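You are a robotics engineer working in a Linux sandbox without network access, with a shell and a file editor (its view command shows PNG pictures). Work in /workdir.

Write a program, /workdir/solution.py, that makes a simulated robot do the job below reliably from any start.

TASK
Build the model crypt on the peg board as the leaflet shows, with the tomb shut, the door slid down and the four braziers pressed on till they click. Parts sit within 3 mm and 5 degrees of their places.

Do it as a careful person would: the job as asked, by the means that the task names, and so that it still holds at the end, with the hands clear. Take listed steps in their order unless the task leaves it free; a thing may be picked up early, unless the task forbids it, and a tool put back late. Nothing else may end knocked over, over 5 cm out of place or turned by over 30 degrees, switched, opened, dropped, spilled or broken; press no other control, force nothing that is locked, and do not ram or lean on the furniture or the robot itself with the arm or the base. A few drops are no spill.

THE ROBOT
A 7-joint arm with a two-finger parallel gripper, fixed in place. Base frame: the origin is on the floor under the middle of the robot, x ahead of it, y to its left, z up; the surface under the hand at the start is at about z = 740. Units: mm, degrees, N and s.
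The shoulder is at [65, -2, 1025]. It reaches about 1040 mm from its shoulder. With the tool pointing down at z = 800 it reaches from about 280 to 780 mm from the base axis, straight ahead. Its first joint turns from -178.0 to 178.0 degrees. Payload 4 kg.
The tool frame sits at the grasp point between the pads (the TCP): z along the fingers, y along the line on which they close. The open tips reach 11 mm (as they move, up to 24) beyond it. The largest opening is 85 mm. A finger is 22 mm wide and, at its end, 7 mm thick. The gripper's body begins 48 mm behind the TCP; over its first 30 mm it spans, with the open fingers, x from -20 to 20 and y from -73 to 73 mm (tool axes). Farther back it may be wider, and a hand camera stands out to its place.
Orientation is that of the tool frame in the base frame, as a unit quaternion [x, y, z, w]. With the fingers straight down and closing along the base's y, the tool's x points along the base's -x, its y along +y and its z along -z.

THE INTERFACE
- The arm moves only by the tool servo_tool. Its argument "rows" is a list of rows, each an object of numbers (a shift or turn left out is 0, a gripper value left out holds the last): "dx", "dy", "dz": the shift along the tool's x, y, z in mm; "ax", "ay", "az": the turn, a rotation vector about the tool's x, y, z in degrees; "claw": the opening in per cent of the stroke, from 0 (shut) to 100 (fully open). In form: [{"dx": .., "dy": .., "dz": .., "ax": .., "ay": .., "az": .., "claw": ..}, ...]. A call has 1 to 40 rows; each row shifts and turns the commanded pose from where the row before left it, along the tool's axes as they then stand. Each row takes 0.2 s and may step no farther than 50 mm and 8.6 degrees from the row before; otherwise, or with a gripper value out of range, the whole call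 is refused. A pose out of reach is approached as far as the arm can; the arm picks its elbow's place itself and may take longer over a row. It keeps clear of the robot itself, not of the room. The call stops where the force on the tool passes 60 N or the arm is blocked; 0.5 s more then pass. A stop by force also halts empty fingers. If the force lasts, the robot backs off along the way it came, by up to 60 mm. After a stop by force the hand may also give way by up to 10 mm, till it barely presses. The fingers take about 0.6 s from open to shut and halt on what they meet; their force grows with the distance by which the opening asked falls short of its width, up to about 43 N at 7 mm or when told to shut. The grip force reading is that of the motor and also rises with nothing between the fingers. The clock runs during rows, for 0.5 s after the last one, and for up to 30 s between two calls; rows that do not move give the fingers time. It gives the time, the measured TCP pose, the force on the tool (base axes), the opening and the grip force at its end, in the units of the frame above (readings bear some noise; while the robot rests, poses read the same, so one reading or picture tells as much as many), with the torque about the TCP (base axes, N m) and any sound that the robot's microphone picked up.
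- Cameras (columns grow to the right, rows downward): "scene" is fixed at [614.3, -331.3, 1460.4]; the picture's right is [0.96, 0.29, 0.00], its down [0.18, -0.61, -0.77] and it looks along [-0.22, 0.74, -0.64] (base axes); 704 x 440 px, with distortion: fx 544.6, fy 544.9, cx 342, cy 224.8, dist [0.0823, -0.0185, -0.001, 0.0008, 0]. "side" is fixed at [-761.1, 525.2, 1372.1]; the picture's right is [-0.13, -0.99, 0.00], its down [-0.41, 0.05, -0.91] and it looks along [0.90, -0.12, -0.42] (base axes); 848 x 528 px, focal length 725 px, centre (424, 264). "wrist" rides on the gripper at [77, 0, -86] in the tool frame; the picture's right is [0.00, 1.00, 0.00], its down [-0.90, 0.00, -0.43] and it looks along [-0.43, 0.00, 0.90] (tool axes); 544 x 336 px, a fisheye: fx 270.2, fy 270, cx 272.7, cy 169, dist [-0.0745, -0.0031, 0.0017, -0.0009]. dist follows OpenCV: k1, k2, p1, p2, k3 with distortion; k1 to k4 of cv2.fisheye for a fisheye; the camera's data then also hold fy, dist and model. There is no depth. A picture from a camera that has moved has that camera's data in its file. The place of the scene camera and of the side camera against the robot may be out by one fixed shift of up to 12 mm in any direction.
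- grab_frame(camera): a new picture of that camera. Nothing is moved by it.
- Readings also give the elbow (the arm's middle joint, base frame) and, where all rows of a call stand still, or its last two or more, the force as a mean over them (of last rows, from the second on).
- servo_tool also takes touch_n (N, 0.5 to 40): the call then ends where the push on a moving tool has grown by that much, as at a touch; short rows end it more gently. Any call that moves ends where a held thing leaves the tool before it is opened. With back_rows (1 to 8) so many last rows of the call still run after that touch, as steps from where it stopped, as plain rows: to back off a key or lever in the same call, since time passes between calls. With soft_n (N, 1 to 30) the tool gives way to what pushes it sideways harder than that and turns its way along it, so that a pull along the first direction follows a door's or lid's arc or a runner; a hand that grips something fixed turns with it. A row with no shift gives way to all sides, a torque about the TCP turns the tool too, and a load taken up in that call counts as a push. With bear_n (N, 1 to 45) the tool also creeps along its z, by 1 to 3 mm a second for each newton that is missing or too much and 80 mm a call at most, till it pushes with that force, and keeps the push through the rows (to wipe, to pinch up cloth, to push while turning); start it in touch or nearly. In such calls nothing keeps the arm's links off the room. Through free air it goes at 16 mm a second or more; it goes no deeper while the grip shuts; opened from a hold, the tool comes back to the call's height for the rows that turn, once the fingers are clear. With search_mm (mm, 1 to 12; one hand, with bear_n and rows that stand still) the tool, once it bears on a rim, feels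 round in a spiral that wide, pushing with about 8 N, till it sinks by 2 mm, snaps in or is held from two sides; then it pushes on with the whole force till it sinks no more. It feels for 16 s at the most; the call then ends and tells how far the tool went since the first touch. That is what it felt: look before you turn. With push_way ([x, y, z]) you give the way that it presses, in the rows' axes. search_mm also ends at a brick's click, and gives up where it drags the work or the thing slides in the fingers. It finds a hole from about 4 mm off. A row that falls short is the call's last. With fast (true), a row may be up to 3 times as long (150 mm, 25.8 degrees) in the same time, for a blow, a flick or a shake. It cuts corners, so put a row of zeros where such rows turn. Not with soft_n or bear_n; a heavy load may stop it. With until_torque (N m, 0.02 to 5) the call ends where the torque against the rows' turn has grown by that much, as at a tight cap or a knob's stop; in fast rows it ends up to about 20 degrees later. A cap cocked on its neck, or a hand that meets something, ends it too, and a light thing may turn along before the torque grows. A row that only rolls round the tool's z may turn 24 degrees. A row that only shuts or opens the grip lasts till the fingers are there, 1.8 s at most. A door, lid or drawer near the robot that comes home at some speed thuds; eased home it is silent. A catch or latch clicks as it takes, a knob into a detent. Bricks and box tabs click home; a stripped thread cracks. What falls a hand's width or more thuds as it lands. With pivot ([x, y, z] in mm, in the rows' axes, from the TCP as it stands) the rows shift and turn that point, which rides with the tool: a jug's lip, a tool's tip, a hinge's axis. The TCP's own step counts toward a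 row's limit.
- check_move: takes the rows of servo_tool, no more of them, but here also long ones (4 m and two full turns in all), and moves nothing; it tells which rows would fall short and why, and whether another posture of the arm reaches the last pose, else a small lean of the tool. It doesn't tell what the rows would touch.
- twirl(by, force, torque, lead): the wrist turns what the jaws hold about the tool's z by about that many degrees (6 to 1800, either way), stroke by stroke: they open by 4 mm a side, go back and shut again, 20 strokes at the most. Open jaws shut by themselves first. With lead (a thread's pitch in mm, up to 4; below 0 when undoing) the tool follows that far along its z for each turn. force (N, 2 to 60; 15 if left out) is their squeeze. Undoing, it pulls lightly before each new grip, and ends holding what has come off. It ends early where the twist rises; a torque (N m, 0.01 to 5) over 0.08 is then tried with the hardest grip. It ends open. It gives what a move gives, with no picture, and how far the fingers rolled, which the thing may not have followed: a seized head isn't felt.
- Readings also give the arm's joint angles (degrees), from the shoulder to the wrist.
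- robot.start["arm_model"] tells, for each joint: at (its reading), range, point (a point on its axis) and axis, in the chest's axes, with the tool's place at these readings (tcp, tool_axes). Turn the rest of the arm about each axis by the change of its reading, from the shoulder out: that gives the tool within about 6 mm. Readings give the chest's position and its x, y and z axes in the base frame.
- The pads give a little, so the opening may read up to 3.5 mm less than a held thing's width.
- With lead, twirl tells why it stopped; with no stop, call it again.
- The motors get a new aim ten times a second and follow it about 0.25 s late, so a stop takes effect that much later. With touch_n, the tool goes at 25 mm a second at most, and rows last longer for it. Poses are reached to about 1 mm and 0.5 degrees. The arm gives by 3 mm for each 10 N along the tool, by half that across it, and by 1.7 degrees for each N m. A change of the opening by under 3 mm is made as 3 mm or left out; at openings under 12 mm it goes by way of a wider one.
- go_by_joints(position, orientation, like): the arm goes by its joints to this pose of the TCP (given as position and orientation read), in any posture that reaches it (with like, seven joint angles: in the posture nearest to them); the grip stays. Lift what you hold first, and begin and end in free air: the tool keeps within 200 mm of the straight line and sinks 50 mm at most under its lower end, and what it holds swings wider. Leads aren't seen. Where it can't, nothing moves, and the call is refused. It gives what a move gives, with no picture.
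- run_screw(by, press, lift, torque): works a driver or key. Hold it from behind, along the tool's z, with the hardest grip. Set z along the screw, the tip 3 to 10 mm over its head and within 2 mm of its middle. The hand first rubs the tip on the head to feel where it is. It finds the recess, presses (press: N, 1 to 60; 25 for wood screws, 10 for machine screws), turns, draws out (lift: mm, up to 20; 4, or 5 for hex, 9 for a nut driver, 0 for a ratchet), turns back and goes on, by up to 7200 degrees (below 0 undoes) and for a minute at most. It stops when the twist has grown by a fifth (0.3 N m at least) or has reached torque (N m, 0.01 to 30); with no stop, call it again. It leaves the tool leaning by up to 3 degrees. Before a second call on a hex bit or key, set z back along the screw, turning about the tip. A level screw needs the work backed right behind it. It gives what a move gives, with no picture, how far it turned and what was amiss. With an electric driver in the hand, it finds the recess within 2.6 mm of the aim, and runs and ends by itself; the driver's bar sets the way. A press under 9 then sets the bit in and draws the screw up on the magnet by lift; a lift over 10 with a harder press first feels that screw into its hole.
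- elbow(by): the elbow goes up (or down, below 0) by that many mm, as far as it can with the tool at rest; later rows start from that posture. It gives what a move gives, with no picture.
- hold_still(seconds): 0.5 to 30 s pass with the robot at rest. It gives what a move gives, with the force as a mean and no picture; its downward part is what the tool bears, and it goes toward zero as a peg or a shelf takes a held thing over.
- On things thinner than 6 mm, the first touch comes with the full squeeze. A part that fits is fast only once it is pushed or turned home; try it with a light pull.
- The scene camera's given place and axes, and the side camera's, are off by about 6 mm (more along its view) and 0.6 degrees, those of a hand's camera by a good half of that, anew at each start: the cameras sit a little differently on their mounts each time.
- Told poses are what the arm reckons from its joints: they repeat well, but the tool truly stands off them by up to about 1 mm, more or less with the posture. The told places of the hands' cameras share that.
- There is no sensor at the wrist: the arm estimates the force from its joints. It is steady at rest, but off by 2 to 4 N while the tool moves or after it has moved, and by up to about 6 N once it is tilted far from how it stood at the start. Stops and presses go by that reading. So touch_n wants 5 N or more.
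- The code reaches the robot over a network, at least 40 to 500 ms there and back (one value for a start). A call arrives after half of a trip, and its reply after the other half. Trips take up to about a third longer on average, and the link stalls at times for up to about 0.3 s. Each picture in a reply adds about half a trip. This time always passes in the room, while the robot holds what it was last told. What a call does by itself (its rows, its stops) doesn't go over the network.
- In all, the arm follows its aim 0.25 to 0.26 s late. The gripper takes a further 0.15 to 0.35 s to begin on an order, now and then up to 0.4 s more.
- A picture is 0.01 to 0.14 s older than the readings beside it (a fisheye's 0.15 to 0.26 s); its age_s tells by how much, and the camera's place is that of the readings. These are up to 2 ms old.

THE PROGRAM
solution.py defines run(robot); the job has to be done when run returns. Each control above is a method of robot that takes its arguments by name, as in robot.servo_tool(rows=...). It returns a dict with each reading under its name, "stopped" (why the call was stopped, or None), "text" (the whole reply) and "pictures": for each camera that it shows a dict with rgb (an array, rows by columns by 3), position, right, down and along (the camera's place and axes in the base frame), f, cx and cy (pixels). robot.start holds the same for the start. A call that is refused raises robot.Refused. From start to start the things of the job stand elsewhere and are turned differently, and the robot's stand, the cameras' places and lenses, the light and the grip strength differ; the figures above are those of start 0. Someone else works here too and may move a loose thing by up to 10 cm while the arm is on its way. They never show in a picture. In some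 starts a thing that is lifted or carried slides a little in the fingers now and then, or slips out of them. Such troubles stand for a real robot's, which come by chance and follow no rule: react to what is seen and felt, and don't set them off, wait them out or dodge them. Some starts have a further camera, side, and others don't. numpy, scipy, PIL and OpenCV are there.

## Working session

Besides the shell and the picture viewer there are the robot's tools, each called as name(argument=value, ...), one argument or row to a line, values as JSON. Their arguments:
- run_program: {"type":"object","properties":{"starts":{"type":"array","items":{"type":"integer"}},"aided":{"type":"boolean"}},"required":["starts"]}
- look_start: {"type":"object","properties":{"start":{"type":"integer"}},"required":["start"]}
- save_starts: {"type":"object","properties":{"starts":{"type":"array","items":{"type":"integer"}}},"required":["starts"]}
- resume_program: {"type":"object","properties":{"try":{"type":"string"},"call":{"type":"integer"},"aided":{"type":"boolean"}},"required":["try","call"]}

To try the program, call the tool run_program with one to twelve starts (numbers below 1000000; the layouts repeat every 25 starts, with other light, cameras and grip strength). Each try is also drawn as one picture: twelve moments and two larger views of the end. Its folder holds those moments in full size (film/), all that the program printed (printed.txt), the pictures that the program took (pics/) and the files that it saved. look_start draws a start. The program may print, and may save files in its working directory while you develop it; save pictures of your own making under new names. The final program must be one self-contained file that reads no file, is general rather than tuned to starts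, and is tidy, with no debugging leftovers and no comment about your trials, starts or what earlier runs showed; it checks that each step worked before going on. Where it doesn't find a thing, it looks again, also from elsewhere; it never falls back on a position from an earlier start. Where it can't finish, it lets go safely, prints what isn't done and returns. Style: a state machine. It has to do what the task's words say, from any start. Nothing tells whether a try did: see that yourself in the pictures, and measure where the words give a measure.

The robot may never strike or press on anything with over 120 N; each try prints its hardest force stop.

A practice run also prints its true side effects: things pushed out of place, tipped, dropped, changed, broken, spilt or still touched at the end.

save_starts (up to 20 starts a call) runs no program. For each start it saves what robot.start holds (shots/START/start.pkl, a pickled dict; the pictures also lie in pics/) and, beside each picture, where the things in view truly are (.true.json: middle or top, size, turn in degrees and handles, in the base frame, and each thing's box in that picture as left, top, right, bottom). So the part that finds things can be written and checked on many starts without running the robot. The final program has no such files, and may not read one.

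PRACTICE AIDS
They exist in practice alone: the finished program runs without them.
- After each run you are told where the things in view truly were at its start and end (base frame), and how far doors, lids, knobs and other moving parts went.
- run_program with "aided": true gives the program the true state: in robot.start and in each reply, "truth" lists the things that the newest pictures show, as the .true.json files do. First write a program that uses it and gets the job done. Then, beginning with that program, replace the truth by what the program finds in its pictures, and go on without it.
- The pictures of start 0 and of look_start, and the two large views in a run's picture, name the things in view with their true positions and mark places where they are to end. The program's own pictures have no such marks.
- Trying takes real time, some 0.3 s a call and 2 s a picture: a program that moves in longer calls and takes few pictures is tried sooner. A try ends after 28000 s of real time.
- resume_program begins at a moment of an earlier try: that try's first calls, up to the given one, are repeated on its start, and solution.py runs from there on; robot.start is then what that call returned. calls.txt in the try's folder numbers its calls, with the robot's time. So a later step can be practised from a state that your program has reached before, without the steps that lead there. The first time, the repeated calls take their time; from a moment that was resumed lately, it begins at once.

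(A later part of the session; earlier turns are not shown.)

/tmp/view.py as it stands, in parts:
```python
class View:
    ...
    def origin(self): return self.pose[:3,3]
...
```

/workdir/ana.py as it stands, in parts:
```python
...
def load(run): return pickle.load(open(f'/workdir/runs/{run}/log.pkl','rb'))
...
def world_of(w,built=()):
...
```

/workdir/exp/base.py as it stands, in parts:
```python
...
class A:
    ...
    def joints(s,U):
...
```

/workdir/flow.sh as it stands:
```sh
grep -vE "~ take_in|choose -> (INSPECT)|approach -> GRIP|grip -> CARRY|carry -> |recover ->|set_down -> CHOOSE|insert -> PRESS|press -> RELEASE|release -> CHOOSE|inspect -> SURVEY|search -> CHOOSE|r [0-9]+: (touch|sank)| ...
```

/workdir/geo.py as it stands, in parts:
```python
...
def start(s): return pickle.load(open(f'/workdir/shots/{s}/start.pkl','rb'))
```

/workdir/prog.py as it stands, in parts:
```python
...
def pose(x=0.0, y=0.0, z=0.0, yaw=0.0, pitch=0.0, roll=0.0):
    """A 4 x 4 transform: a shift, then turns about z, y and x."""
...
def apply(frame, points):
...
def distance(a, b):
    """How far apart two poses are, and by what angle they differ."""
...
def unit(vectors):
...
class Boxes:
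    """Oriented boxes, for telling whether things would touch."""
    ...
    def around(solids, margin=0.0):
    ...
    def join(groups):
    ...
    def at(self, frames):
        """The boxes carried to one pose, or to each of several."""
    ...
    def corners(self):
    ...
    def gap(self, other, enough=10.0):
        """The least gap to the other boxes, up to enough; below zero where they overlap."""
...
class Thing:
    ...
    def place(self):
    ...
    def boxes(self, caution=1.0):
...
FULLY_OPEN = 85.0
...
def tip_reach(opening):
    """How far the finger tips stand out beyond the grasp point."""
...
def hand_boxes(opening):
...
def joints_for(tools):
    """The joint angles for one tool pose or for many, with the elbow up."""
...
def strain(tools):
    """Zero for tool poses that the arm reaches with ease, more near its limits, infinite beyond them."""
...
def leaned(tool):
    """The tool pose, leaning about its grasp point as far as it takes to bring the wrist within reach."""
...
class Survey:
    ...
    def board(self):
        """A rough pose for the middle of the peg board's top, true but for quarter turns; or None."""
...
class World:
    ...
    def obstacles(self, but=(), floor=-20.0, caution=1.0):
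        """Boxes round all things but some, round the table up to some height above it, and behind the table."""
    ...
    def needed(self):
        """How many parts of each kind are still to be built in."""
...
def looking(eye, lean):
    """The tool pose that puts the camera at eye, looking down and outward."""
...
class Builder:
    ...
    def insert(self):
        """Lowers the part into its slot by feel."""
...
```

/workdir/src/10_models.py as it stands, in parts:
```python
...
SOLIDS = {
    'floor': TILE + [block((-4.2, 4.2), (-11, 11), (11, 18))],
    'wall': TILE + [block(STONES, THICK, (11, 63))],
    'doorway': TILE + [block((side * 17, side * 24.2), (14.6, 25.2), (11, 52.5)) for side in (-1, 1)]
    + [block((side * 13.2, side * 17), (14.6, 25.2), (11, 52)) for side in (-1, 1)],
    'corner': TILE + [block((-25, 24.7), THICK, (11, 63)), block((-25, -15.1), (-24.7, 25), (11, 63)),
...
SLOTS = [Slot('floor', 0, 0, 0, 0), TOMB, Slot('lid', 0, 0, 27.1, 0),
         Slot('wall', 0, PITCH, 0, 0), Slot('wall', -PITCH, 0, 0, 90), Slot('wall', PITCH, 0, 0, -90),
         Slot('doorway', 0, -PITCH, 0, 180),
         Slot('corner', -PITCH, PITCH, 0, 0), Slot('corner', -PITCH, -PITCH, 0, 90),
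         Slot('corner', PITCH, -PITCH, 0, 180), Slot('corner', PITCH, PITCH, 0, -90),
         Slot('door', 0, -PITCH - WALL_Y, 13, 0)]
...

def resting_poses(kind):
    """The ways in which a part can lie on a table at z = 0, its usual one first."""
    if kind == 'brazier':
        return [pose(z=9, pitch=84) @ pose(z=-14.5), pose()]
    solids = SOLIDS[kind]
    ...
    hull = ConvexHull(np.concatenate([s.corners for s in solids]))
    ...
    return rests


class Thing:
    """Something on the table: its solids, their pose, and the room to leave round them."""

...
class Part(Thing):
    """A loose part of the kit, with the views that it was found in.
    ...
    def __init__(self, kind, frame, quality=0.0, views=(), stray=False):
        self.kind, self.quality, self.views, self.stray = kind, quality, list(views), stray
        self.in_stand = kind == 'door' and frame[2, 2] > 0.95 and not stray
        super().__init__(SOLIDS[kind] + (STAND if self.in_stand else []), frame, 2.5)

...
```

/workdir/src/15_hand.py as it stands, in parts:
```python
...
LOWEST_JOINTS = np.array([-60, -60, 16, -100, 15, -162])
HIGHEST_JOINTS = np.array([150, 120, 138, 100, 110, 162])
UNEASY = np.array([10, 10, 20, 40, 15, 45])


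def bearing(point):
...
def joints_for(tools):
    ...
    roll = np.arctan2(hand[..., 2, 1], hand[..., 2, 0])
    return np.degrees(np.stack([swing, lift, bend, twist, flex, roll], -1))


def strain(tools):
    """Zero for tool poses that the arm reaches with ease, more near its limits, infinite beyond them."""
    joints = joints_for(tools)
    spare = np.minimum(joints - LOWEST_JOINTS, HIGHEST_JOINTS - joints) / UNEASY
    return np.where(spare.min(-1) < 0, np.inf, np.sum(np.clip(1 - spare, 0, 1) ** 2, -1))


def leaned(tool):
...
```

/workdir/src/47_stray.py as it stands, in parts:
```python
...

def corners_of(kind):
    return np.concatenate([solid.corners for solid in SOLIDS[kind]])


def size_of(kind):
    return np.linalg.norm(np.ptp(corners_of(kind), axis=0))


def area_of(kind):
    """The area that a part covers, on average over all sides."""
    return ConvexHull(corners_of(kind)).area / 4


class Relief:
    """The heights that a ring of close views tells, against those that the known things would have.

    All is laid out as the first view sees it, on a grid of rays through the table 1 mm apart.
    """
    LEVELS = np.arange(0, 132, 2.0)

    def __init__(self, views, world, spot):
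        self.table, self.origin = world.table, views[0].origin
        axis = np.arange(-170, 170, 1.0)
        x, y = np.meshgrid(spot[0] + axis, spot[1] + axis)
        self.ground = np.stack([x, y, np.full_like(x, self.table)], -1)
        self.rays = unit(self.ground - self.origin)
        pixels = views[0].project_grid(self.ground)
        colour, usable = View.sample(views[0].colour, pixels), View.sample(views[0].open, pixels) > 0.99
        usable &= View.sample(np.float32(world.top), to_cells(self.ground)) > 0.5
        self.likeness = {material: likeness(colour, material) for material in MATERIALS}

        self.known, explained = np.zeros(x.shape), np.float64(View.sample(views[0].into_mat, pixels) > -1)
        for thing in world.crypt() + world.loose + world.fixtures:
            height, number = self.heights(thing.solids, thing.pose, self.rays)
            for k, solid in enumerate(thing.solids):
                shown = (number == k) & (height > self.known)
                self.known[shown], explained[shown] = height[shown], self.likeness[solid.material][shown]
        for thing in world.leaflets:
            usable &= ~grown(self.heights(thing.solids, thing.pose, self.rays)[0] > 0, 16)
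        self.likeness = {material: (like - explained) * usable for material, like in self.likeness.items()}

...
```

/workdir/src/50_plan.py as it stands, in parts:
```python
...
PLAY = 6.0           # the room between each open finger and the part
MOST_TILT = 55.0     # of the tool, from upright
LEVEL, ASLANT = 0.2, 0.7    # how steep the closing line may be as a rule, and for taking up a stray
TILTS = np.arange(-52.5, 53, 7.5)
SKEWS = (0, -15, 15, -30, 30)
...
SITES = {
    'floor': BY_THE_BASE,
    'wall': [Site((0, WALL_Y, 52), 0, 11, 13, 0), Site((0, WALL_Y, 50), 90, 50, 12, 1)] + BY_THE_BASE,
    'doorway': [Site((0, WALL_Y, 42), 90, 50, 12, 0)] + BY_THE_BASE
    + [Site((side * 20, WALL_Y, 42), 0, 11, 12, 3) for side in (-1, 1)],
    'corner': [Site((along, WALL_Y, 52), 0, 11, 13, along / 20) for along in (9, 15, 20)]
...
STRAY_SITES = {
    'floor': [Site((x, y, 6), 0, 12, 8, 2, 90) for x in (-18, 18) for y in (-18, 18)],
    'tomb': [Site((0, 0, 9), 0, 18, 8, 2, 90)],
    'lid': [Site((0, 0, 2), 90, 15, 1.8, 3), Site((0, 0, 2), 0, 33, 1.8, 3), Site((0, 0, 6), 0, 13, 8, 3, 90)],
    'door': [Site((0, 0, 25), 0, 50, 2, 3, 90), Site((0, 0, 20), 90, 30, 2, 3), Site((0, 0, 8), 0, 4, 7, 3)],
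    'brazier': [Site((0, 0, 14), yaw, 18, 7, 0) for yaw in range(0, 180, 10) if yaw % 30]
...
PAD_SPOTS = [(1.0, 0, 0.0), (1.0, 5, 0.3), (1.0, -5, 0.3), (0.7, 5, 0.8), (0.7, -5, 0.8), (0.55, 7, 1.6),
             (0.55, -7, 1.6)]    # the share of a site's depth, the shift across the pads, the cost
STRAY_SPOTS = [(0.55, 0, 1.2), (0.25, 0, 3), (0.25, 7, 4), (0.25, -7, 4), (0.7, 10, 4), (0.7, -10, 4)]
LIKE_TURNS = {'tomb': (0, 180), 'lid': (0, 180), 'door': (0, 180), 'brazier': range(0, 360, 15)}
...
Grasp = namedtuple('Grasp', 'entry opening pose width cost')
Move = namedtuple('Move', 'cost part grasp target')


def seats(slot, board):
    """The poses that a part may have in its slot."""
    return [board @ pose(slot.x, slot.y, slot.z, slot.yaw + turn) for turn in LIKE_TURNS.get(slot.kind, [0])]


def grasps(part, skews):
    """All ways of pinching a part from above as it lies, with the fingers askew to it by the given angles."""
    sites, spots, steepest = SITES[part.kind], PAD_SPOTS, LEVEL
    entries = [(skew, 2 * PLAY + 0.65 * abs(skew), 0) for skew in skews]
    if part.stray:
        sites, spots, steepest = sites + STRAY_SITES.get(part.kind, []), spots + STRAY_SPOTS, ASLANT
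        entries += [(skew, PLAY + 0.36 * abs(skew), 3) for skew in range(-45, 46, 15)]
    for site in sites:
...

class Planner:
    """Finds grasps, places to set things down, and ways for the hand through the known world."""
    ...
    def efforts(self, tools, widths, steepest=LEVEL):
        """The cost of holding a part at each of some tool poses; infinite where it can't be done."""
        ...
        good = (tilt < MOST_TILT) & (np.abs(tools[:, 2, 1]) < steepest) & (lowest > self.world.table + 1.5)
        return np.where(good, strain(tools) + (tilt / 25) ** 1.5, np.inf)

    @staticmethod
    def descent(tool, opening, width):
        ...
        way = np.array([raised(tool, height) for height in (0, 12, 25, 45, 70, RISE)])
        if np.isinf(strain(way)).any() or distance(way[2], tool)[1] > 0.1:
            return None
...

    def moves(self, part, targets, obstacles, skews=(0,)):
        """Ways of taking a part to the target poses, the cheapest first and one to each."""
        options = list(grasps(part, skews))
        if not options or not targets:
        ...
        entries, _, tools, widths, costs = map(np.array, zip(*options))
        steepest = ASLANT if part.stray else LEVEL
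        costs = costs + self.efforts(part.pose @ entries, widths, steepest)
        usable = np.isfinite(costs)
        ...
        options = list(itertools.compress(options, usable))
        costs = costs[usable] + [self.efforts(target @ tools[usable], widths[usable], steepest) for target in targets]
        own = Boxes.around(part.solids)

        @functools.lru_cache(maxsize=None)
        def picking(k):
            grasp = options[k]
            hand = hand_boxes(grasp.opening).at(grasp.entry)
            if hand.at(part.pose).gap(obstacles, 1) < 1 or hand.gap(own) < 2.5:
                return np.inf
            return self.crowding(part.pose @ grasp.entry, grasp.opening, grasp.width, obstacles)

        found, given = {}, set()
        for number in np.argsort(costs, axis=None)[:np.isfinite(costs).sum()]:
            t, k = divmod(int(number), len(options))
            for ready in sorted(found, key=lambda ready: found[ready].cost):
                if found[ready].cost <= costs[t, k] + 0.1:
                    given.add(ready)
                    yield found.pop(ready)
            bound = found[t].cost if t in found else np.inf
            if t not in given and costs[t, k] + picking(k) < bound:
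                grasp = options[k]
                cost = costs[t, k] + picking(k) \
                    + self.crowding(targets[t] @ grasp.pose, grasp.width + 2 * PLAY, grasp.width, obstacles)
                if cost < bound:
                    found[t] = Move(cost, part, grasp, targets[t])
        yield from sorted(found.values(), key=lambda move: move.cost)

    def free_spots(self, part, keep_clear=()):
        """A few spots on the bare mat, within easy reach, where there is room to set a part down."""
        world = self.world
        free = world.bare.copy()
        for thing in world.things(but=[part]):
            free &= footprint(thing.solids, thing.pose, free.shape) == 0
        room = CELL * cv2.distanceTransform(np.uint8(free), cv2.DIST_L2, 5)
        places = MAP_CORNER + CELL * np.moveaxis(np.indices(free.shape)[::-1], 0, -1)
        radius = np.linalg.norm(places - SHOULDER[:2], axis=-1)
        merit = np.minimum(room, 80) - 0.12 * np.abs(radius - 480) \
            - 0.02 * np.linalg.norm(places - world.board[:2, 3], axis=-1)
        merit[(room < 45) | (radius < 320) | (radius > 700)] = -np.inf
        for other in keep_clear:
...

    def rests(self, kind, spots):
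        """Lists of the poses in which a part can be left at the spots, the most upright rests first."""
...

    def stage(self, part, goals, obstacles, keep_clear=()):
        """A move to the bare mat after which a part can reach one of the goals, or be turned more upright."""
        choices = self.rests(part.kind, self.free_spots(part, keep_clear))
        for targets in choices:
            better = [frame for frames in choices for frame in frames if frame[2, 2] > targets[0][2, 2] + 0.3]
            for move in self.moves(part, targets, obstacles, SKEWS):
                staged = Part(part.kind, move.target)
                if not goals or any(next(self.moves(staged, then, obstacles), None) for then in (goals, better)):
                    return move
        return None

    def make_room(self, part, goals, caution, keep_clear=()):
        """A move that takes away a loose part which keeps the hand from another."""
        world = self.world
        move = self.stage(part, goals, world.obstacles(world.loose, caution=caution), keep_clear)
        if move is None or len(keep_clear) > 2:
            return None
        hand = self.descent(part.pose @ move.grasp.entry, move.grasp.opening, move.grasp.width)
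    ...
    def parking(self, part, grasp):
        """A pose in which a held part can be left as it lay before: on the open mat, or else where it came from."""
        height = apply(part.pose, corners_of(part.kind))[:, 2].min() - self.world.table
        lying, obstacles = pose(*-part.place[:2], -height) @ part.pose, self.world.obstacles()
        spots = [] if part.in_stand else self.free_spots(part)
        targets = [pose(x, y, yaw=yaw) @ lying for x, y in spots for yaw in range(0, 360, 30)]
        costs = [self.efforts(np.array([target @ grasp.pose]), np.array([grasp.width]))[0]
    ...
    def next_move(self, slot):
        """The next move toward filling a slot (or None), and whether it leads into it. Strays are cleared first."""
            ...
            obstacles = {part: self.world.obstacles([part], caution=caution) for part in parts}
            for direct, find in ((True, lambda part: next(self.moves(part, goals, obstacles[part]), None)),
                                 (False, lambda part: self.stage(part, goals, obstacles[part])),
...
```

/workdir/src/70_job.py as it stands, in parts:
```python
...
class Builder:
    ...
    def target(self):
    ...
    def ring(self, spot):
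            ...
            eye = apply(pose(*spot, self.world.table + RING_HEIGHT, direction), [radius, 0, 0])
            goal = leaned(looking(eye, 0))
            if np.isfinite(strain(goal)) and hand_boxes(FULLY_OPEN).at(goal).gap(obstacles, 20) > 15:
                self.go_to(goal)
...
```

```bash
cd /workdir
cat > /tmp/r1.py <<'E'
import sys; sys.path.insert(0,'/workdir')
from ana import *
L=load('021_start8'); w=[x for x in L if x['call']=='world'][2]['world']; W=world_of(w); obs=W.obstacles(); spot=W.board[:2,3]
for radius,direction in [(0,0)]+[(70,45*k) for k in range(8)]:
    eye=apply(pose(*spot,W.table+280,direction),[radius,0,0]); g=leaned(looking(eye,0))
    print(radius,direction,strain(g),joints_for(g).round(),hand_boxes(85.).at(g).gap(obs,40))
for t in W.leaflets+W.clutter:
    if t.boxes().corners()[:,2].max()>850: print(t.place.round(),t.solids[0].half*2)
E
python /tmp/r1.py
```

```text
0 0 inf [ 45.  16. 124.   0.  15.  -0.] 40
70 0 0.6101307514991254 [ 40.  22. 115.   0.  18.  -0.] 40
70 45 0.47473052763333906 [ 45.  24. 111.  -0.  20.  -0.] 40
70 90 0.6114039067310352 [ 50.  22. 115.   0.  18.  -0.] 40
70 135 1.0459166285060293 [ 53.  17. 123.   0.  15.  -0.] 40
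70 180 inf [ 51.  11. 131.   0.  12.  -0.] 40
70 225 inf [ 45.   9. 135.  -0.  11.   0.] 40
70 270 inf [ 38.  11. 131.   0.  12.  -0.] 40
70 315 1.042794380745026 [ 37.  17. 123.   0.  15.  -0.] 40
[694. 643. 840.] [178.   440.58 315.  ]
[ 335. 1052.  840.] [178.   374.39 315.  ]
[522. 876. 890.] [ 72.  72. 300.]
[564. 887. 890.] [ 34.  16. 300.]
[535. 915. 890.] [ 10.  30. 300.]
[  84. 1095.  890.] [ 11.94  22.69 300.  ]
```

```bash
cd /workdir; python - <<'E'
def sub(f,a,b,n=1):
    s=open(f).read(); assert s.count(a)>=1,(f,a); open(f,'w').write(s.replace(a,b) if n==0 else s.replace(a,b,n))
def cut(f,a,b,new):
    s=open(f).read(); i=s.index(a); j=s.index(b,i); open(f,'w').write(s[:i]+new+s[j:])
M='src/10_models.py'; P='src/50_plan.py'; S='src/47_stray.py'
cut(S,'def corners_of','class Relief','')
cut(M,'def resting_poses','class Thing','''def corners_of(kind):
    return np.concatenate([solid.corners for solid in SOLIDS[kind]])


def middle_of(kind):
    """About where a part's weight lies."""
    return np.average([s.centre for s in SOLIDS[kind]], 0, [s.half.prod() for s in SOLIDS[kind]])


def size_of(kind):
    return np.linalg.norm(np.ptp(corners_of(kind), axis=0))


def area_of(kind):
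    """The area that a part covers, on average over all sides."""
    return ConvexHull(corners_of(kind)).area / 4


def grounded(kind, frame):
    """A part's pose shifted so that it touches z = 0, with its middle over the origin."""
    return pose(*-apply(frame, middle_of(kind))[:2], -apply(frame, corners_of(kind))[:, 2].min()) @ frame


@functools.lru_cache(maxsize=None)
def resting_poses(kind):
    """The ways in which a part can lie on a table at z = 0, its usual one first."""
    if kind == 'brazier':
        return [pose(z=9, pitch=84) @ pose(z=-14.5), pose()]
    middle, planes, rests = middle_of(kind), ConvexHull(corners_of(kind)).equations, [pose()]
    for plane in sorted(planes, key=lambda p: -p[:3] @ middle - p[3]):
        down, height = plane[:3], -plane[:3] @ middle - plane[3]
        foot = middle + height * down
        if (planes @ np.r_[foot, 1]).max() < 0.1 and all(rest[2, :3] @ down > -0.99 for rest in rests):
            rest = np.eye(4)
            rest[:3, :3] = Rotation.align_vectors([[0, 0, -1]], [down])[0].as_matrix()
            rests.append(grounded(kind, rest))
    return rests


def toppled(kind, frame):
    """The rest into which a part falls when it is let go on the table at a slant."""
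    spokes, down = corners_of(kind) - middle_of(kind), -frame[2, :3]
    for _ in range(400):
        foot = spokes[(spokes @ down).argmax()]
        down = unit(down - 0.01 * unit(foot - (foot @ down) * down))
    return min(resting_poses(kind), key=lambda rest: rest[2, :3] @ down)


''')
cut(P,'def grasps(part, skews):','class Planner','''@functools.lru_cache(maxsize=None)
def landings(kind):
    """The ways to leave a part on the table, the most upright first: at rest, or else tipped toward that rest."""
    rests = resting_poses(kind)
    if kind == 'brazier':
        return [Landing(rests[0][2, 2], rests[:1], False)]
    slants = [grounded(kind, pose(**{axis: angle})) for axis in ('pitch', 'roll') for angle in range(0, 360, 15)]
    ends, ways = [toppled(kind, slant) for slant in slants], []
    for rest in sorted(rests[kind == 'door':], key=lambda rest: -rest[2, 2]):
        tipped = [slant for slant, end in zip(slants, ends) if end is rest and slant[2, :3] @ rest[2, :3] < 0.98]
        ways += [Landing(rest[2, 2], [grounded(kind, rest)], False), Landing(rest[2, 2], tipped, True)]
    return [way for way in ways if way.poses]


def grasps(part, to_mat):
    """All ways of pinching a part from above. For a move to the mat the fingers may come askew, and nip less of it."""
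    sites, spots, steepest = SITES[part.kind], PAD_SPOTS, LEVEL
    entries = [(skew, 2 * PLAY + 0.65 * abs(skew), 0) for skew in (SKEWS if to_mat else [0])]
    if to_mat and (part.stray or part.fallen):
        spots = spots + SHALLOW_SPOTS
    if part.stray:
        sites, steepest = sites + STRAY_SITES.get(part.kind, []), ASLANT
        entries += [(skew, PLAY + 0.36 * abs(skew), 3) for skew in range(-45, 46, 15)]
    for site in sites:
        frame = pose(*site.point, yaw=site.yaw, roll=site.roll)
        up = part.pose[2, :3] @ frame[:3, :3]
        if abs(up[1]) < steepest:
            frame = frame @ pose(pitch=np.degrees(np.arctan2(up[0], up[2])))
            for tilt, (share, shift, cost), turn in itertools.product(TILTS, spots, (0, 180)):
                tool = pose(pitch=180 + tilt) @ pose(shift, 0, share * site.depth - tip_reach(site.width), turn)
                for skew, room, risk in entries:
                    yield Grasp(frame @ pose(yaw=skew) @ tool, min(FULLY_OPEN, site.width + room), frame @ tool,
                                site.width, site.cost + cost + risk + (2 + abs(skew) / 10) * bool(skew))


''')
sub(P,'STRAY_SPOTS =','SHALLOW_SPOTS =')
sub(P,"Move = namedtuple('Move', 'cost part grasp target')\n","Move = namedtuple('Move', 'cost part grasp target')\nLanding = namedtuple('Landing', 'uprightness poses tipped')\n")
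sub(P,'''        return np.where(good, strain(tools) + (tilt / 25) ** 1.5, np.inf)
''','''        costs = np.full(len(tools), np.inf)
        if good.any():
            costs[good] = strain(tools[good]) + (tilt[good] / 25) ** 1.5
        return costs
''')
sub(P,'''    def moves(self, part, targets, obstacles, skews=(0,)):''','''    def moves(self, part, targets, obstacles, to_mat=False):''')
sub(P,'list(grasps(part, skews))','list(grasps(part, to_mat))')
cut(P,'    def rests(self','    def make_room','''    def stage(self, part, goals, obstacles, keep_clear=()):
        """A move to the bare mat that rights a part, or after which it can reach one of the goals or be righted."""
        spots = [pose(x, y, self.world.table, yaw) for x, y in self.free_spots(part, keep_clear)
                 for yaw in range(0, 360, 30)]
        for way in landings(part.kind):
            if way.tipped and not part.stray and way.uprightness < part.pose[2, 2] + 0.3:
                continue
            better = [spot @ frame for other in landings(part.kind) if other.uprightness > way.uprightness + 0.3
                      for frame in other.poses for spot in spots[:12]]
            for move in self.moves(part, [spot @ frame for frame in way.poses for spot in spots], obstacles, True):
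                staged = Part(part.kind, move.target)
                if way.tipped or not goals or next(self.moves(staged, goals, obstacles), None) \\
                        or next(self.moves(staged, better, obstacles, True), None):
                    return move
        return None

''')
sub(P,'''        height = apply(part.pose, corners_of(part.kind))[:, 2].min() - self.world.table
        lying, obstacles = pose(*-part.place[:2], -height) @ part.pose, self.world.obstacles()
''','''        lying, obstacles = grounded(part.kind, part.pose), self.world.obstacles()
''')
sub(P,"targets = [pose(x, y, yaw=yaw) @ lying for","targets = [pose(x, y, self.world.table, yaw) @ lying for")
sub(M,"""        self.in_stand = kind == 'door' and frame[2, 2] > 0.95 and not stray
""","""        self.fallen = kind != 'brazier' and frame[2, 2] < 0.99
        self.in_stand = kind == 'door' and not self.fallen and not stray
""")
sub('src/70_job.py','''            goal = leaned(looking(eye, 0))
            if np.isfinite(strain(goal)) and hand''','''            goal = min((leaned(looking(eye, lean)) for lean in (0, -10, -20)), key=lambda tool: max(strain(tool), 1))
            if np.isfinite(strain(goal)) and hand''')
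E
cat > /tmp/f1.py <<'E'
import sys; sys.path.insert(0,'/workdir')
from ana import *
half=int(sys.argv[1]); run=['021_start10','021_start21'][half]
L=load(run); W=world_of([x for x in L if x['call']=='world'][0]['world']); P=Planner(W); rng=np.random.default_rng(half); base=list(W.loose)
for kind in sys.argv[2:]:
    i=[k for k,s in enumerate(SLOTS) if s.kind==kind][-1 if kind!='brazier' else 0]; slot=SLOTS[i]
    W.built={s:pose(s.x,s.y,s.z,s.yaw) for s in SLOTS[:i]}
    old=[p for p in base if p.kind==kind][0]; others=[p for p in base if p.kind!=kind and p.kind in W.needed()]
    for r in resting_poses(kind)[kind!='tomb':]:
        p=Part(kind,pose(*old.place[:2],W.table,rng.uniform(0,360))@grounded(kind,r)); out=[]; t=time.time()
        for n in range(6):
            W.loose=others+[p]; m,direct=P.next_move(slot)
            if m is None: out.append('NONE'); break
            T=m.part.pose@m.grasp.entry; d=f'c{m.cost:.0f} w{m.grasp.width:.0f} t{np.degrees(np.arccos(-T[2,2])):.0f}'
            if direct: out.append('IN '+d); break
            if m.part is not p: others=[q for q in others if q is not m.part]; out.append('room'); continue
            e=toppled(kind,m.target) if kind!='brazier' else m.target; tip=np.degrees(np.arccos(min(1,e[2,:3]@m.target[2,:3])))
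            p=Part(kind,m.target if tip<3 else pose(*m.target[:2,3],W.table,rng.uniform(0,360))@grounded(kind,e)); out.append(f'{d} ->{e[2,2]:.1f}'+(f' tip{tip:.0f}' if tip>3 else ''))
        print(kind,r[2,:3].round(1),'%.0fs'%(time.time()-t),' | '.join(out),flush=True)
E
python -c "import dev"; (OMP_NUM_THREADS=1 timeout 570 python /tmp/f1.py 0 floor tomb lid door brazier > /tmp/o0 2>&1 &) ; sleep 2; OMP_NUM_THREADS=1 timeout 570 python /tmp/f1.py 1 wall doorway corner; cat /tmp/o0
```

```text
wall [ 0. -1. -0.] 1s c14 w51 t38 ->1.0 | IN c1 w50 t8
wall [ 0.   0.8 -0.6] 1s c13 w50 t30 ->1.0 tip45 | IN c1 w50 t8
wall [-1.  0. -0.] 1s c7 w11 t38 ->1.0 | IN c1 w50 t8
wall [ 1.  0. -0.] 1s c6 w11 t45 ->1.0 | IN c1 w50 t8
doorway [ 0. -1. -0.] 1s c14 w51 t38 ->1.0 | IN c0 w50 t0
doorway [ 0.   0.7 -0.7] 1s c11 w50 t22 ->1.0 tip60 | IN c0 w50 t0
doorway [-1.  0. -0.] 0s c14 w11 t38 ->1.0 | IN c0 w50 t0
doorway [ 1.  0. -0.] 0s c12 w11 t38 ->1.0 | IN c0 w50 t0
corner [ 0. -1. -0.] 2s c7 w51 t8 ->1.0 tip30 | IN c2 w11 t8
corner [ 1.  0. -0.] 1s c11 w11 t38 ->1.0 | IN c2 w11 t8
corner [-0.6  0.6 -0.5] 0s NONE
corner [-1.  0. -0.] 2s c6 w51 t0 ->1.0 tip45 | c0 w11 t0 ->1.0 | IN c2 w11 t8
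corner [ 0.  1. -0.] 3s c5 w51 t23 ->1.0 tip45 | c0 w11 t0 ->1.0 | IN c3 w11 t8
corner [-0.3  0.3 -0.9] 0s NONE
corner [ 0.3  0.2 -0.9] 0s NONE
corner [-0.2 -0.3 -0.9] 0s NONE
floor [-0.  0. -1.] 5s c9 w51 t30 ->-0.1 | c5 w51 t8 ->1.0 tip75 | IN c5 w51 t0
floor [ 0.   1.  -0.1] 0s c14 w51 t52 ->1.0 | IN c6 w51 t0
floor [-1.   0.  -0.1] 0s c4 w51 t8 ->1.0 tip75 | IN c5 w51 t0
floor [ 0.  -1.  -0.1] 0s c5 w51 t8 ->1.0 tip75 | IN c5 w51 t0
floor [ 1.   0.  -0.1] 0s c5 w51 t15 ->1.0 tip75 | IN c5 w51 t0
tomb [-0.  0.  1.] 0s IN c1 w24 t0
tomb [-0.  0. -1.] 1s c6 w42 t15 ->0.0 tip30 | c3 w42 t30 ->1.0 tip45 | IN c1 w42 t0
tomb [-1.  0.  0.] 1s c3 w42 t0 ->1.0 tip45 | IN c2 w42 t0
tomb [1. 0. 0.] 1s c3 w42 t8 ->1.0 tip45 | IN c1 w42 t0
tomb [0. 1. 0.] 0s c1 w24 t0 ->1.0 tip60 | IN c1 w24 t0
tomb [ 0. -1.  0.] 1s c1 w24 t15 ->1.0 tip60 | IN c1 w24 t0
lid [-0.2  0.  -1. ] 2s c2 w44 t0 ->-1.0 | c14 w44 t30 ->0.0 tip15 | IN c10 w44 t52
lid [ 0.2  0.  -1. ] 3s c6 w44 t0 ->-1.0 | c13 w44 t30 ->0.0 tip15 | c1 w44 t0 ->1.0 tip75 | IN c3 w44 t0
```

```bash
cd /workdir; tail -n +14 /tmp/o0; python - <<'E'
def sub(f,a,b,n=1):
    s=open(f).read(); assert s.count(a)>=1,(f,a); open(f,'w').write(s.replace(a,b) if n==0 else s.replace(a,b,n))
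def cut(f,a,b,new):
    s=open(f).read(); i=s.index(a); j=s.index(b,i); open(f,'w').write(s[:i]+new+s[j:])
P='src/50_plan.py'
cut(P,'def grasps(part, to_mat):','    for site in sites:','''def grasps(part, to_mat, steepest):
    """All ways of pinching a part from above. For a move to the mat the fingers may come askew, and nip less of it."""
    sites, spots = SITES[part.kind], PAD_SPOTS
    entries = [(skew, 2 * PLAY + 0.65 * abs(skew), 0) for skew in (SKEWS if to_mat else [0])]
    if to_mat and (part.stray or part.fallen):
        spots = spots + SHALLOW_SPOTS
    if part.stray:
        sites = sites + STRAY_SITES.get(part.kind, [])
        entries += [(skew, PLAY + 0.36 * abs(skew), 3) for skew in range(-45, 46, 15)]
''')
sub(P,'''        steepest = ASLANT if part.stray else LEVEL
''','')
sub(P,'''        options = list(grasps(part, to_mat))
''','''        steepest = ASLANT if to_mat and (part.stray or part.fallen) else LEVEL
        options = list(grasps(part, to_mat, steepest))
''')
sub(P,"# how steep the closing line may be as a rule, and for taking up a stray","# how steep the closing line may be as a rule, and for moving a part that fell")
sub(P,'''    def moves(self, part, targets, obstacles, to_mat=False):''','''    def moves(self, part, targets, obstacles, to_mat=False, risks=0.0):''')
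sub(P,'''        costs = costs[usable] + [self.efforts(target @ tools[usable], widths[usable], steepest) for target in targets]
''','''        costs = costs[usable] + np.reshape(risks, (-1, 1)) \\
            + [self.efforts(target @ tools[usable], widths[usable], steepest) for target in targets]
''')
sub(P,"costs[good] = strain(tools[good]) + (tilt[good] / 25) ** 1.5","costs[good] = strain(tools[good]) + (tilt[good] / 25) ** 1.5 + 10 * tools[good, 2, 1] ** 2")
sub(P,"'uprightness poses tipped'","'rest poses tipped'")
sub(P,"Landing(rests[0][2, 2], rests[:1], False)","Landing(rests[0], rests[:1], False)")
sub(P,"[Landing(rest[2, 2], [grounded(kind, rest)], False), Landing(rest[2, 2], tipped, True)]","[Landing(rest, [grounded(kind, rest)], False), Landing(rest, tipped, True)]")
sub(P,"way.uprightness < part.pose[2, 2] + 0.3","way.rest[2, 2] < part.pose[2, 2] + 0.3")
sub(P,"other.uprightness > way.uprightness + 0.3","other.rest[2, 2] > way.rest[2, 2] + 0.3")
sub(P,'''            for move in self.moves(part, [spot @ frame for frame in way.poses for spot in spots], obstacles, True):
''','''            targets = [spot @ frame for frame in way.poses for spot in spots]
            risks = [20 * (1 - target[2, :3] @ way.rest[2, :3]) for target in targets]
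            for move in self.moves(part, targets, obstacles, True, risks):
''')
E
python -c "import dev"; (OMP_NUM_THREADS=1 timeout 570 python /tmp/f1.py 0 floor tomb lid  > /tmp/o0 2>&1 &) ; sleep 2; OMP_NUM_THREADS=1 timeout 570 python /tmp/f1.py 1 corner door brazier; sleep 20; cat /tmp/o0
```

```text
lid [ 0.   0.1 -1. ] 4s c2 w26 t0 ->-1.0 | c12 w26 t30 ->0.0 | c0 w26 t8 ->1.0 tip75 | IN c3 w44 t0
lid [ 0.  -0.1 -1. ] 2s c14 w26 t30 ->0.0 | c0 w26 t7 ->1.0 tip75 | IN c4 w26 t0
lid [-1.  0.  0.] 1s c1 w44 t7 ->1.0 tip75 | IN c3 w44 t0
lid [1. 0. 0.] 1s c1 w44 t8 ->1.0 tip75 | IN c4 w44 t0
lid [0. 1. 0.] 1s c10 w26 t45 ->1.0 | IN c4 w26 t0
lid [ 0. -1.  0.] 1s c0 w26 t7 ->1.0 tip75 | IN c4 w26 t0
door [0.  1.  0.1] 8s NONE
corner [ 0. -1. -0.] 2s c10 w11 t38 ->1.0 | IN c2 w11 t8
corner [ 1.  0. -0.] 2s c6 w11 t38 ->1.0 | IN c2 w11 t8
corner [-0.6  0.6 -0.5] 2s c19 w51 t39 ->1.0 tip30 | IN c2 w11 t8
corner [-1.  0. -0.] 1s c10 w51 t8 ->1.0 tip30 | IN c3 w11 t8
corner [ 0.  1. -0.] 1s c8 w50 t38 ->1.0 | IN c2 w11 t8
corner [-0.3  0.3 -0.9] 5s c10 w51 t27 ->-0.0 tip30 | c6 w11 t38 ->1.0 | IN c2 w11 t8
corner [ 0.3  0.2 -0.9] 4s c18 w51 t14 ->-0.0 tip60 | c10 w11 t38 ->1.0 | IN c2 w11 t8
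corner [-0.2 -0.3 -0.9] 4s c5 w11 t32 ->-0.0 | c6 w11 t38 ->1.0 | IN c2 w11 t8
door [0.  1.  0.1] 7s NONE
door [ 0.  -1.   0.1] 6s NONE
door [-0.  0. -1.] 7s c13 w11 t8 ->0.2 tip43 | NONE
door [1.  0.  0.2] 6s NONE
door [-1.   0.   0.2] 7s NONE
brazier [-0.  0.  1.] 0s IN c1 w18 t7
floor [-0.  0. -1.] 4s c9 w51 t30 ->-0.1 | c13 w51 t15 ->1.0 tip30 | IN c5 w51 t0
floor [ 0.   1.  -0.1] 0s c14 w51 t52 ->1.0 | IN c6 w51 t0
floor [-1.   0.  -0.1] 1s c16 w51 t8 ->1.0 tip60 | IN c5 w51 t0
floor [ 0.  -1.  -0.1] 1s c16 w51 t8 ->1.0 tip60 | IN c5 w51 t0
floor [ 1.   0.  -0.1] 0s c17 w51 t15 ->1.0 tip60 | IN c5 w51 t0
tomb [-0.  0.  1.] 0s IN c1 w24 t0
tomb [-0.  0. -1.] 2s c9 w42 t15 ->0.0 tip30 | c6 w42 t30 ->1.0 tip15 | IN c1 w42 t0
tomb [-1.  0.  0.] 1s c9 w42 t0 ->1.0 tip45 | IN c2 w42 t0
tomb [1. 0. 0.] 0s c7 w42 t15 ->1.0 tip30 | IN c1 w42 t0
tomb [0. 1. 0.] 0s c9 w24 t0 ->1.0 tip45 | IN c1 w42 t0
tomb [ 0. -1.  0.] 0s c5 w24 t22 ->1.0 tip30 | IN c1 w24 t0
lid [-0.2  0.  -1. ] 2s c2 w44 t0 ->-1.0 | c14 w44 t30 ->0.0 tip15 | IN c10 w44 t52
lid [ 0.2  0.  -1. ] 2s c6 w44 t0 ->-1.0 | c14 w44 t30 ->0.0 tip15 | c8 w44 t7 ->1.0 tip30 | IN c3 w44 t0
lid [ 0.   0.1 -1. ] 3s c2 w26 t0 ->-1.0 | c12 w26 t30 ->0.0 | c5 w26 t23 ->1.0 tip30 | IN c4 w26 t0
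lid [ 0.  -0.1 -1. ] 2s c14 w26 t30 ->0.0 | c5 w26 t22 ->1.0 tip30 | IN c4 w26 t0
lid [-1.  0.  0.] 2s c8 w44 t7 ->1.0 tip30 | IN c3 w44 t0
lid [1. 0. 0.] 1s c8 w44 t8 ->1.0 tip30 | IN c4 w44 t0
lid [0. 1. 0.] 1s c10 w26 t45 ->1.0 | IN c4 w26 t0
lid [ 0. -1.  0.] 1s c6 w26 t15 ->1.0 tip30 | IN c4 w26 t0
door [ 0.  -1.   0.1] 8s NONE
door [-0.  0. -1.] 1s c12 w11 t8 ->0.2 tip43 | IN c5 w11 t30
door [1.  0.  0.2] 0s IN c7 w11 t22
door [-1.   0.   0.2] 1s c0 w11 t0 ->0.2 | IN c5 w11 t37
brazier [-0.  0.  1.] 2s IN c0 w18 t0
```

```bash
cd /workdir; python - <<'E'
def sub(f,a,b,n=1):
    s=open(f).read(); assert s.count(a)>=1,(f,a); open(f,'w').write(s.replace(a,b) if n==0 else s.replace(a,b,n))
def cut(f,a,b,new):
    s=open(f).read(); i=s.index(a); j=s.index(b,i); open(f,'w').write(s[:i]+new+s[j:])
P='src/50_plan.py'
cut(P,'def seats(slot, board):','@functools.lru_cache','''def seats(slot, board):
    """The poses in which a part may be let go in its slot. The door may be left part way down its grooves."""
    return [board @ pose(slot.x, slot.y, slot.z + short, slot.yaw + turn)
            for short in ((0, 14, 20) if slot.kind == 'door' else [0]) for turn in LIKE_TURNS.get(slot.kind, [0])]


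def handiness(kind, frame):
    """How good a start it is for a part to lie so on the table: upright, or flat in the case of the door."""
    return abs(frame[2, 1]) if kind == 'door' else frame[2, 2]


''')
sub(P,"the most upright first: at rest","the handiest first: at rest")
sub(P,"key=lambda rest: -rest[2, 2])","key=lambda rest: -handiness(kind, rest))")
sub(P,'''    if to_mat and (part.stray or part.fallen):
        spots =''','''    if part.stray or part.fallen:
        spots =''')
sub(P,'''For a move to the mat the fingers may come askew, and nip less of it."""''','''For a move to the mat the fingers may come askew to it."""''')
cut(P,'    def stage(self','    def make_room','''    def direct(self, part, goals, obstacles):
        """The best move that takes a part straight into its slot, or None. Only a door goes there as it fell."""
        if part.stray or part.fallen and part.kind != 'door':
            return None
        return next(self.moves(part, goals, obstacles, False, [goal[2, 3] - goals[0][2, 3] for goal in goals]), None)

    def stage(self, part, goals, obstacles, keep_clear=()):
        """A move to the bare mat that rights a part, or after which it can reach one of the goals or be righted."""
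        kind, ways = part.kind, landings(part.kind)
        spots = [pose(x, y, self.world.table, yaw) for x, y in self.free_spots(part, keep_clear)
                 for yaw in range(0, 360, 30)]
        for way in ways:
            if way.tipped and not part.stray and handiness(kind, way.rest) < handiness(kind, part.pose) + 0.3:
                continue
            better = [spot @ frame for other in ways if handiness(kind, other.rest) > handiness(kind, way.rest) + 0.3
                      for frame in other.poses for spot in spots[:12]]
            targets = [spot @ frame for frame in way.poses for spot in spots]
            risks = [20 * (1 - target[2, :3] @ way.rest[2, :3]) for target in targets]
            for move in self.moves(part, targets, obstacles, True, risks):
                staged = Part(kind, move.target)
                if way.tipped or not goals or self.direct(staged, goals, obstacles) \\
                        or next(self.moves(staged, better, obstacles, True), None):
                    return move
        return None

''')
sub(P,"lambda part: next(self.moves(part, goals, obstacles[part]), None))","lambda part: self.direct(part, goals, obstacles[part]))")
E
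sed -i "s/if direct: out.append('IN '+d); break/if direct: out.append('IN '+d+' up%.0f'%(m.target[2,3]-W.board[2,3]-slot.z)); break/; s/run=\['021_start10','021_start21'\]\[half\]/run='021_start%d'%half/" /tmp/f1.py
python -c "import dev"; (for s in 1 3 8; do OMP_NUM_THREADS=1 python /tmp/f1.py $s door; done > /tmp/o0 2>&1 &) ; sleep 2; for s in 9 10 21; do OMP_NUM_THREADS=1 python /tmp/f1.py $s door; done; sleep 20; cat /tmp/o0
```

```text
door [0.  1.  0.1] 7s NONE
door [ 0.  -1.   0.1] 8s NONE
door [-0.  0. -1.] 8s c14 w49 t0 ->0.1 tip49 | NONE
door [1.  0.  0.2] 0s IN c5 w11 t38 up0
door [-1.   0.   0.2] 0s IN c5 w11 t37 up0
door [0.  1.  0.1] 1s c3 w49 t0 ->0.1 | IN c28 w49 t52 up14
door [ 0.  -1.   0.1] 1s c3 w49 t0 ->0.1 | IN c28 w49 t52 up14
door [-0.  0. -1.] 1s c14 w49 t8 ->0.1 tip34 | c3 w49 t0 ->0.1 | IN c27 w49 t52 up14
door [1.  0.  0.2] 0s IN c8 w11 t22 up0
door [-1.   0.   0.2] 0s IN c5 w11 t30 up0
door [0.  1.  0.1] 0s IN c27 w49 t45 up14
door [ 0.  -1.   0.1] 1s c3 w49 t0 ->0.1 | IN c28 w49 t45 up14
door [-0.  0. -1.] 1s c14 w49 t0 ->0.1 tip49 | IN c27 w49 t45 up14
door [1.  0.  0.2] 1s c0 w11 t0 ->0.2 | IN c19 w11 t52 up14
door [-1.   0.   0.2] 2s c0 w11 t0 ->0.2 | c17 w11 t30 ->0.1 tip56 | c3 w49 t0 ->0.1 | IN c27 w49 t45 up14
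door [0.  1.  0.1] 0s IN c28 w49 t45 up14
door [ 0.  -1.   0.1] 1s c3 w49 t0 ->0.1 | IN c28 w49 t45 up14
door [-0.  0. -1.] 1s c14 w49 t0 ->0.1 tip49 | c3 w49 t0 ->0.1 | IN c29 w49 t45 up14
door [1.  0.  0.2] 0s IN c7 w11 t30 up0
door [-1.   0.   0.2] 0s IN c5 w11 t37 up0
door [0.  1.  0.1] 11s NONE
door [ 0.  -1.   0.1] 10s NONE
door [-0.  0. -1.] 11s c14 w49 t8 ->0.1 tip34 | NONE
door [1.  0.  0.2] 0s IN c7 w11 t22 up0
door [-1.   0.   0.2] 0s IN c5 w11 t37 up0
door [0.  1.  0.1] 0s IN c28 w49 t38 up14
door [ 0.  -1.   0.1] 1s c3 w49 t0 ->0.1 | IN c27 w49 t45 up14
door [-0.  0. -1.] 1s c14 w49 t0 ->0.1 tip49 | c3 w49 t0 ->0.1 | IN c27 w49 t45 up14
door [1.  0.  0.2] 0s IN c7 w11 t45 up0
door [-1.   0.   0.2] 0s c16 w11 t30 ->0.1 tip56 | IN c27 w49 t45 up14
```

```bash
cd /workdir; python - <<'E'
import pickle,glob
s=pickle.load(open(sorted(glob.glob('shots/*/start.pkl'))[0],'rb')); m=s['arm_model']
print([j['range'] for j in (m['joints'] if isinstance(m,dict) else m)])
E
python - <<'E'
def sub(f,a,b,n=1):
    s=open(f).read(); assert s.count(a)>=1,(f,a); open(f,'w').write(s.replace(a,b) if n==0 else s.replace(a,b,n))
def cut(f,a,b,new):
    s=open(f).read(); i=s.index(a); j=s.index(b,i); open(f,'w').write(s[:i]+new+s[j:])
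H='/workdir/src/15_hand.py'; P='/workdir/src/50_plan.py'; J='/workdir/src/70_job.py'
sub(H,'''UNEASY = np.array([10, 10, 20, 40, 15, 45])
''','''UNEASY = np.array([10, 10, 20, 40, 15, 45])
BENT_BACK = 50.0    # the strain of a wrist that bends upward from the forearm
''')
sub(H,'''    return np.degrees(np.stack([swing, lift, bend, twist, flex, roll], -1))
''','''    joints = np.degrees(np.stack([swing, lift, bend, twist, flex, roll], -1))
    bent_back = (joints * [1, 1, 1, 1, -1, 1] + [180, 180, 180, 0, 180, 0]) % 360 - 180
    return np.where(np.abs(joints[..., 3:4]) > HIGHEST_JOINTS[3], bent_back, joints)
''')
sub(H,'''    joints = joints_for(tools)
    spare = np.minimum(joints - LOWEST_JOINTS, HIGHEST_JOINTS - joints) / UNEASY
    return np.where(spare.min(-1) < 0, np.inf, np.sum(np.clip(1 - spare, 0, 1) ** 2, -1))
''','''    joints = joints_for(tools)
    bent_back, joints[..., 4] = joints[..., 4] < 0, np.abs(joints[..., 4])
    spare = np.minimum(joints - LOWEST_JOINTS, HIGHEST_JOINTS - joints) / UNEASY
    return np.where(spare.min(-1) < 0, np.inf, np.sum(np.clip(1 - spare, 0, 1) ** 2, -1) + BENT_BACK * bent_back)
''')
sub(P,'''        if np.isinf(strain(way)).any() or distance(way[2], tool)[1] > 0.1:''','''        if strain(way).max() > strain(tool) + BENT_BACK / 2 or distance(way[2], tool)[1] > 0.1:''')
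sub(P,'''        own = Boxes.around(part.solids)
''','''        if part.kind != 'door':
            costs[costs > BENT_BACK] = np.inf
        own = Boxes.around(part.solids)
''')
sub(J,'np.isfinite(strain(goal))','strain(goal) < BENT_BACK',0)
E
python -c "import dev"; (for s in 1 3; do OMP_NUM_THREADS=1 python /tmp/f1.py $s door; done > /tmp/o0 2>&1 &) ; sleep 2; for s in 9; do OMP_NUM_THREADS=1 python /tmp/f1.py $s door; done; sleep 20; cat /tmp/o0
```

```text
door [0.  1.  0.1] 1s c3 w49 t0 ->0.1 | IN c79 w49 t38 up14
door [ 0.  -1.   0.1] 0s c3 w49 t0 ->0.1 | IN c79 w49 t38 up14
door [-0.  0. -1.] 1s c14 w49 t0 ->0.1 tip49 | c3 w49 t0 ->0.1 | IN c79 w49 t38 up14
door [1.  0.  0.2] 0s IN c5 w11 t38 up0
door [-1.   0.   0.2] 0s IN c5 w11 t37 up0
door [0.  1.  0.1] 0s IN c28 w49 t45 up14
door [ 0.  -1.   0.1] 0s IN c78 w49 t38 up14
door [-0.  0. -1.] 1s c14 w49 t0 ->0.1 tip49 | IN c79 w49 t45 up14
door [1.  0.  0.2] 0s IN c7 w11 t30 up0
door [-1.   0.   0.2] 0s IN c5 w11 t37 up0
door [0.  1.  0.1] 0s IN c80 w49 t38 up14
door [ 0.  -1.   0.1] 0s IN c78 w49 t38 up14
door [-0.  0. -1.] 1s c14 w49 t8 ->0.1 tip34 | c3 w49 t0 ->0.1 | IN c78 w49 t38 up14
door [1.  0.  0.2] 0s IN c7 w11 t22 up0
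door [-1.   0.   0.2] 0s IN c5 w11 t37 up0Traceback (most recent call last):
  File "<stdin>", line 3, in <module>
KeyError: 'joints'
```

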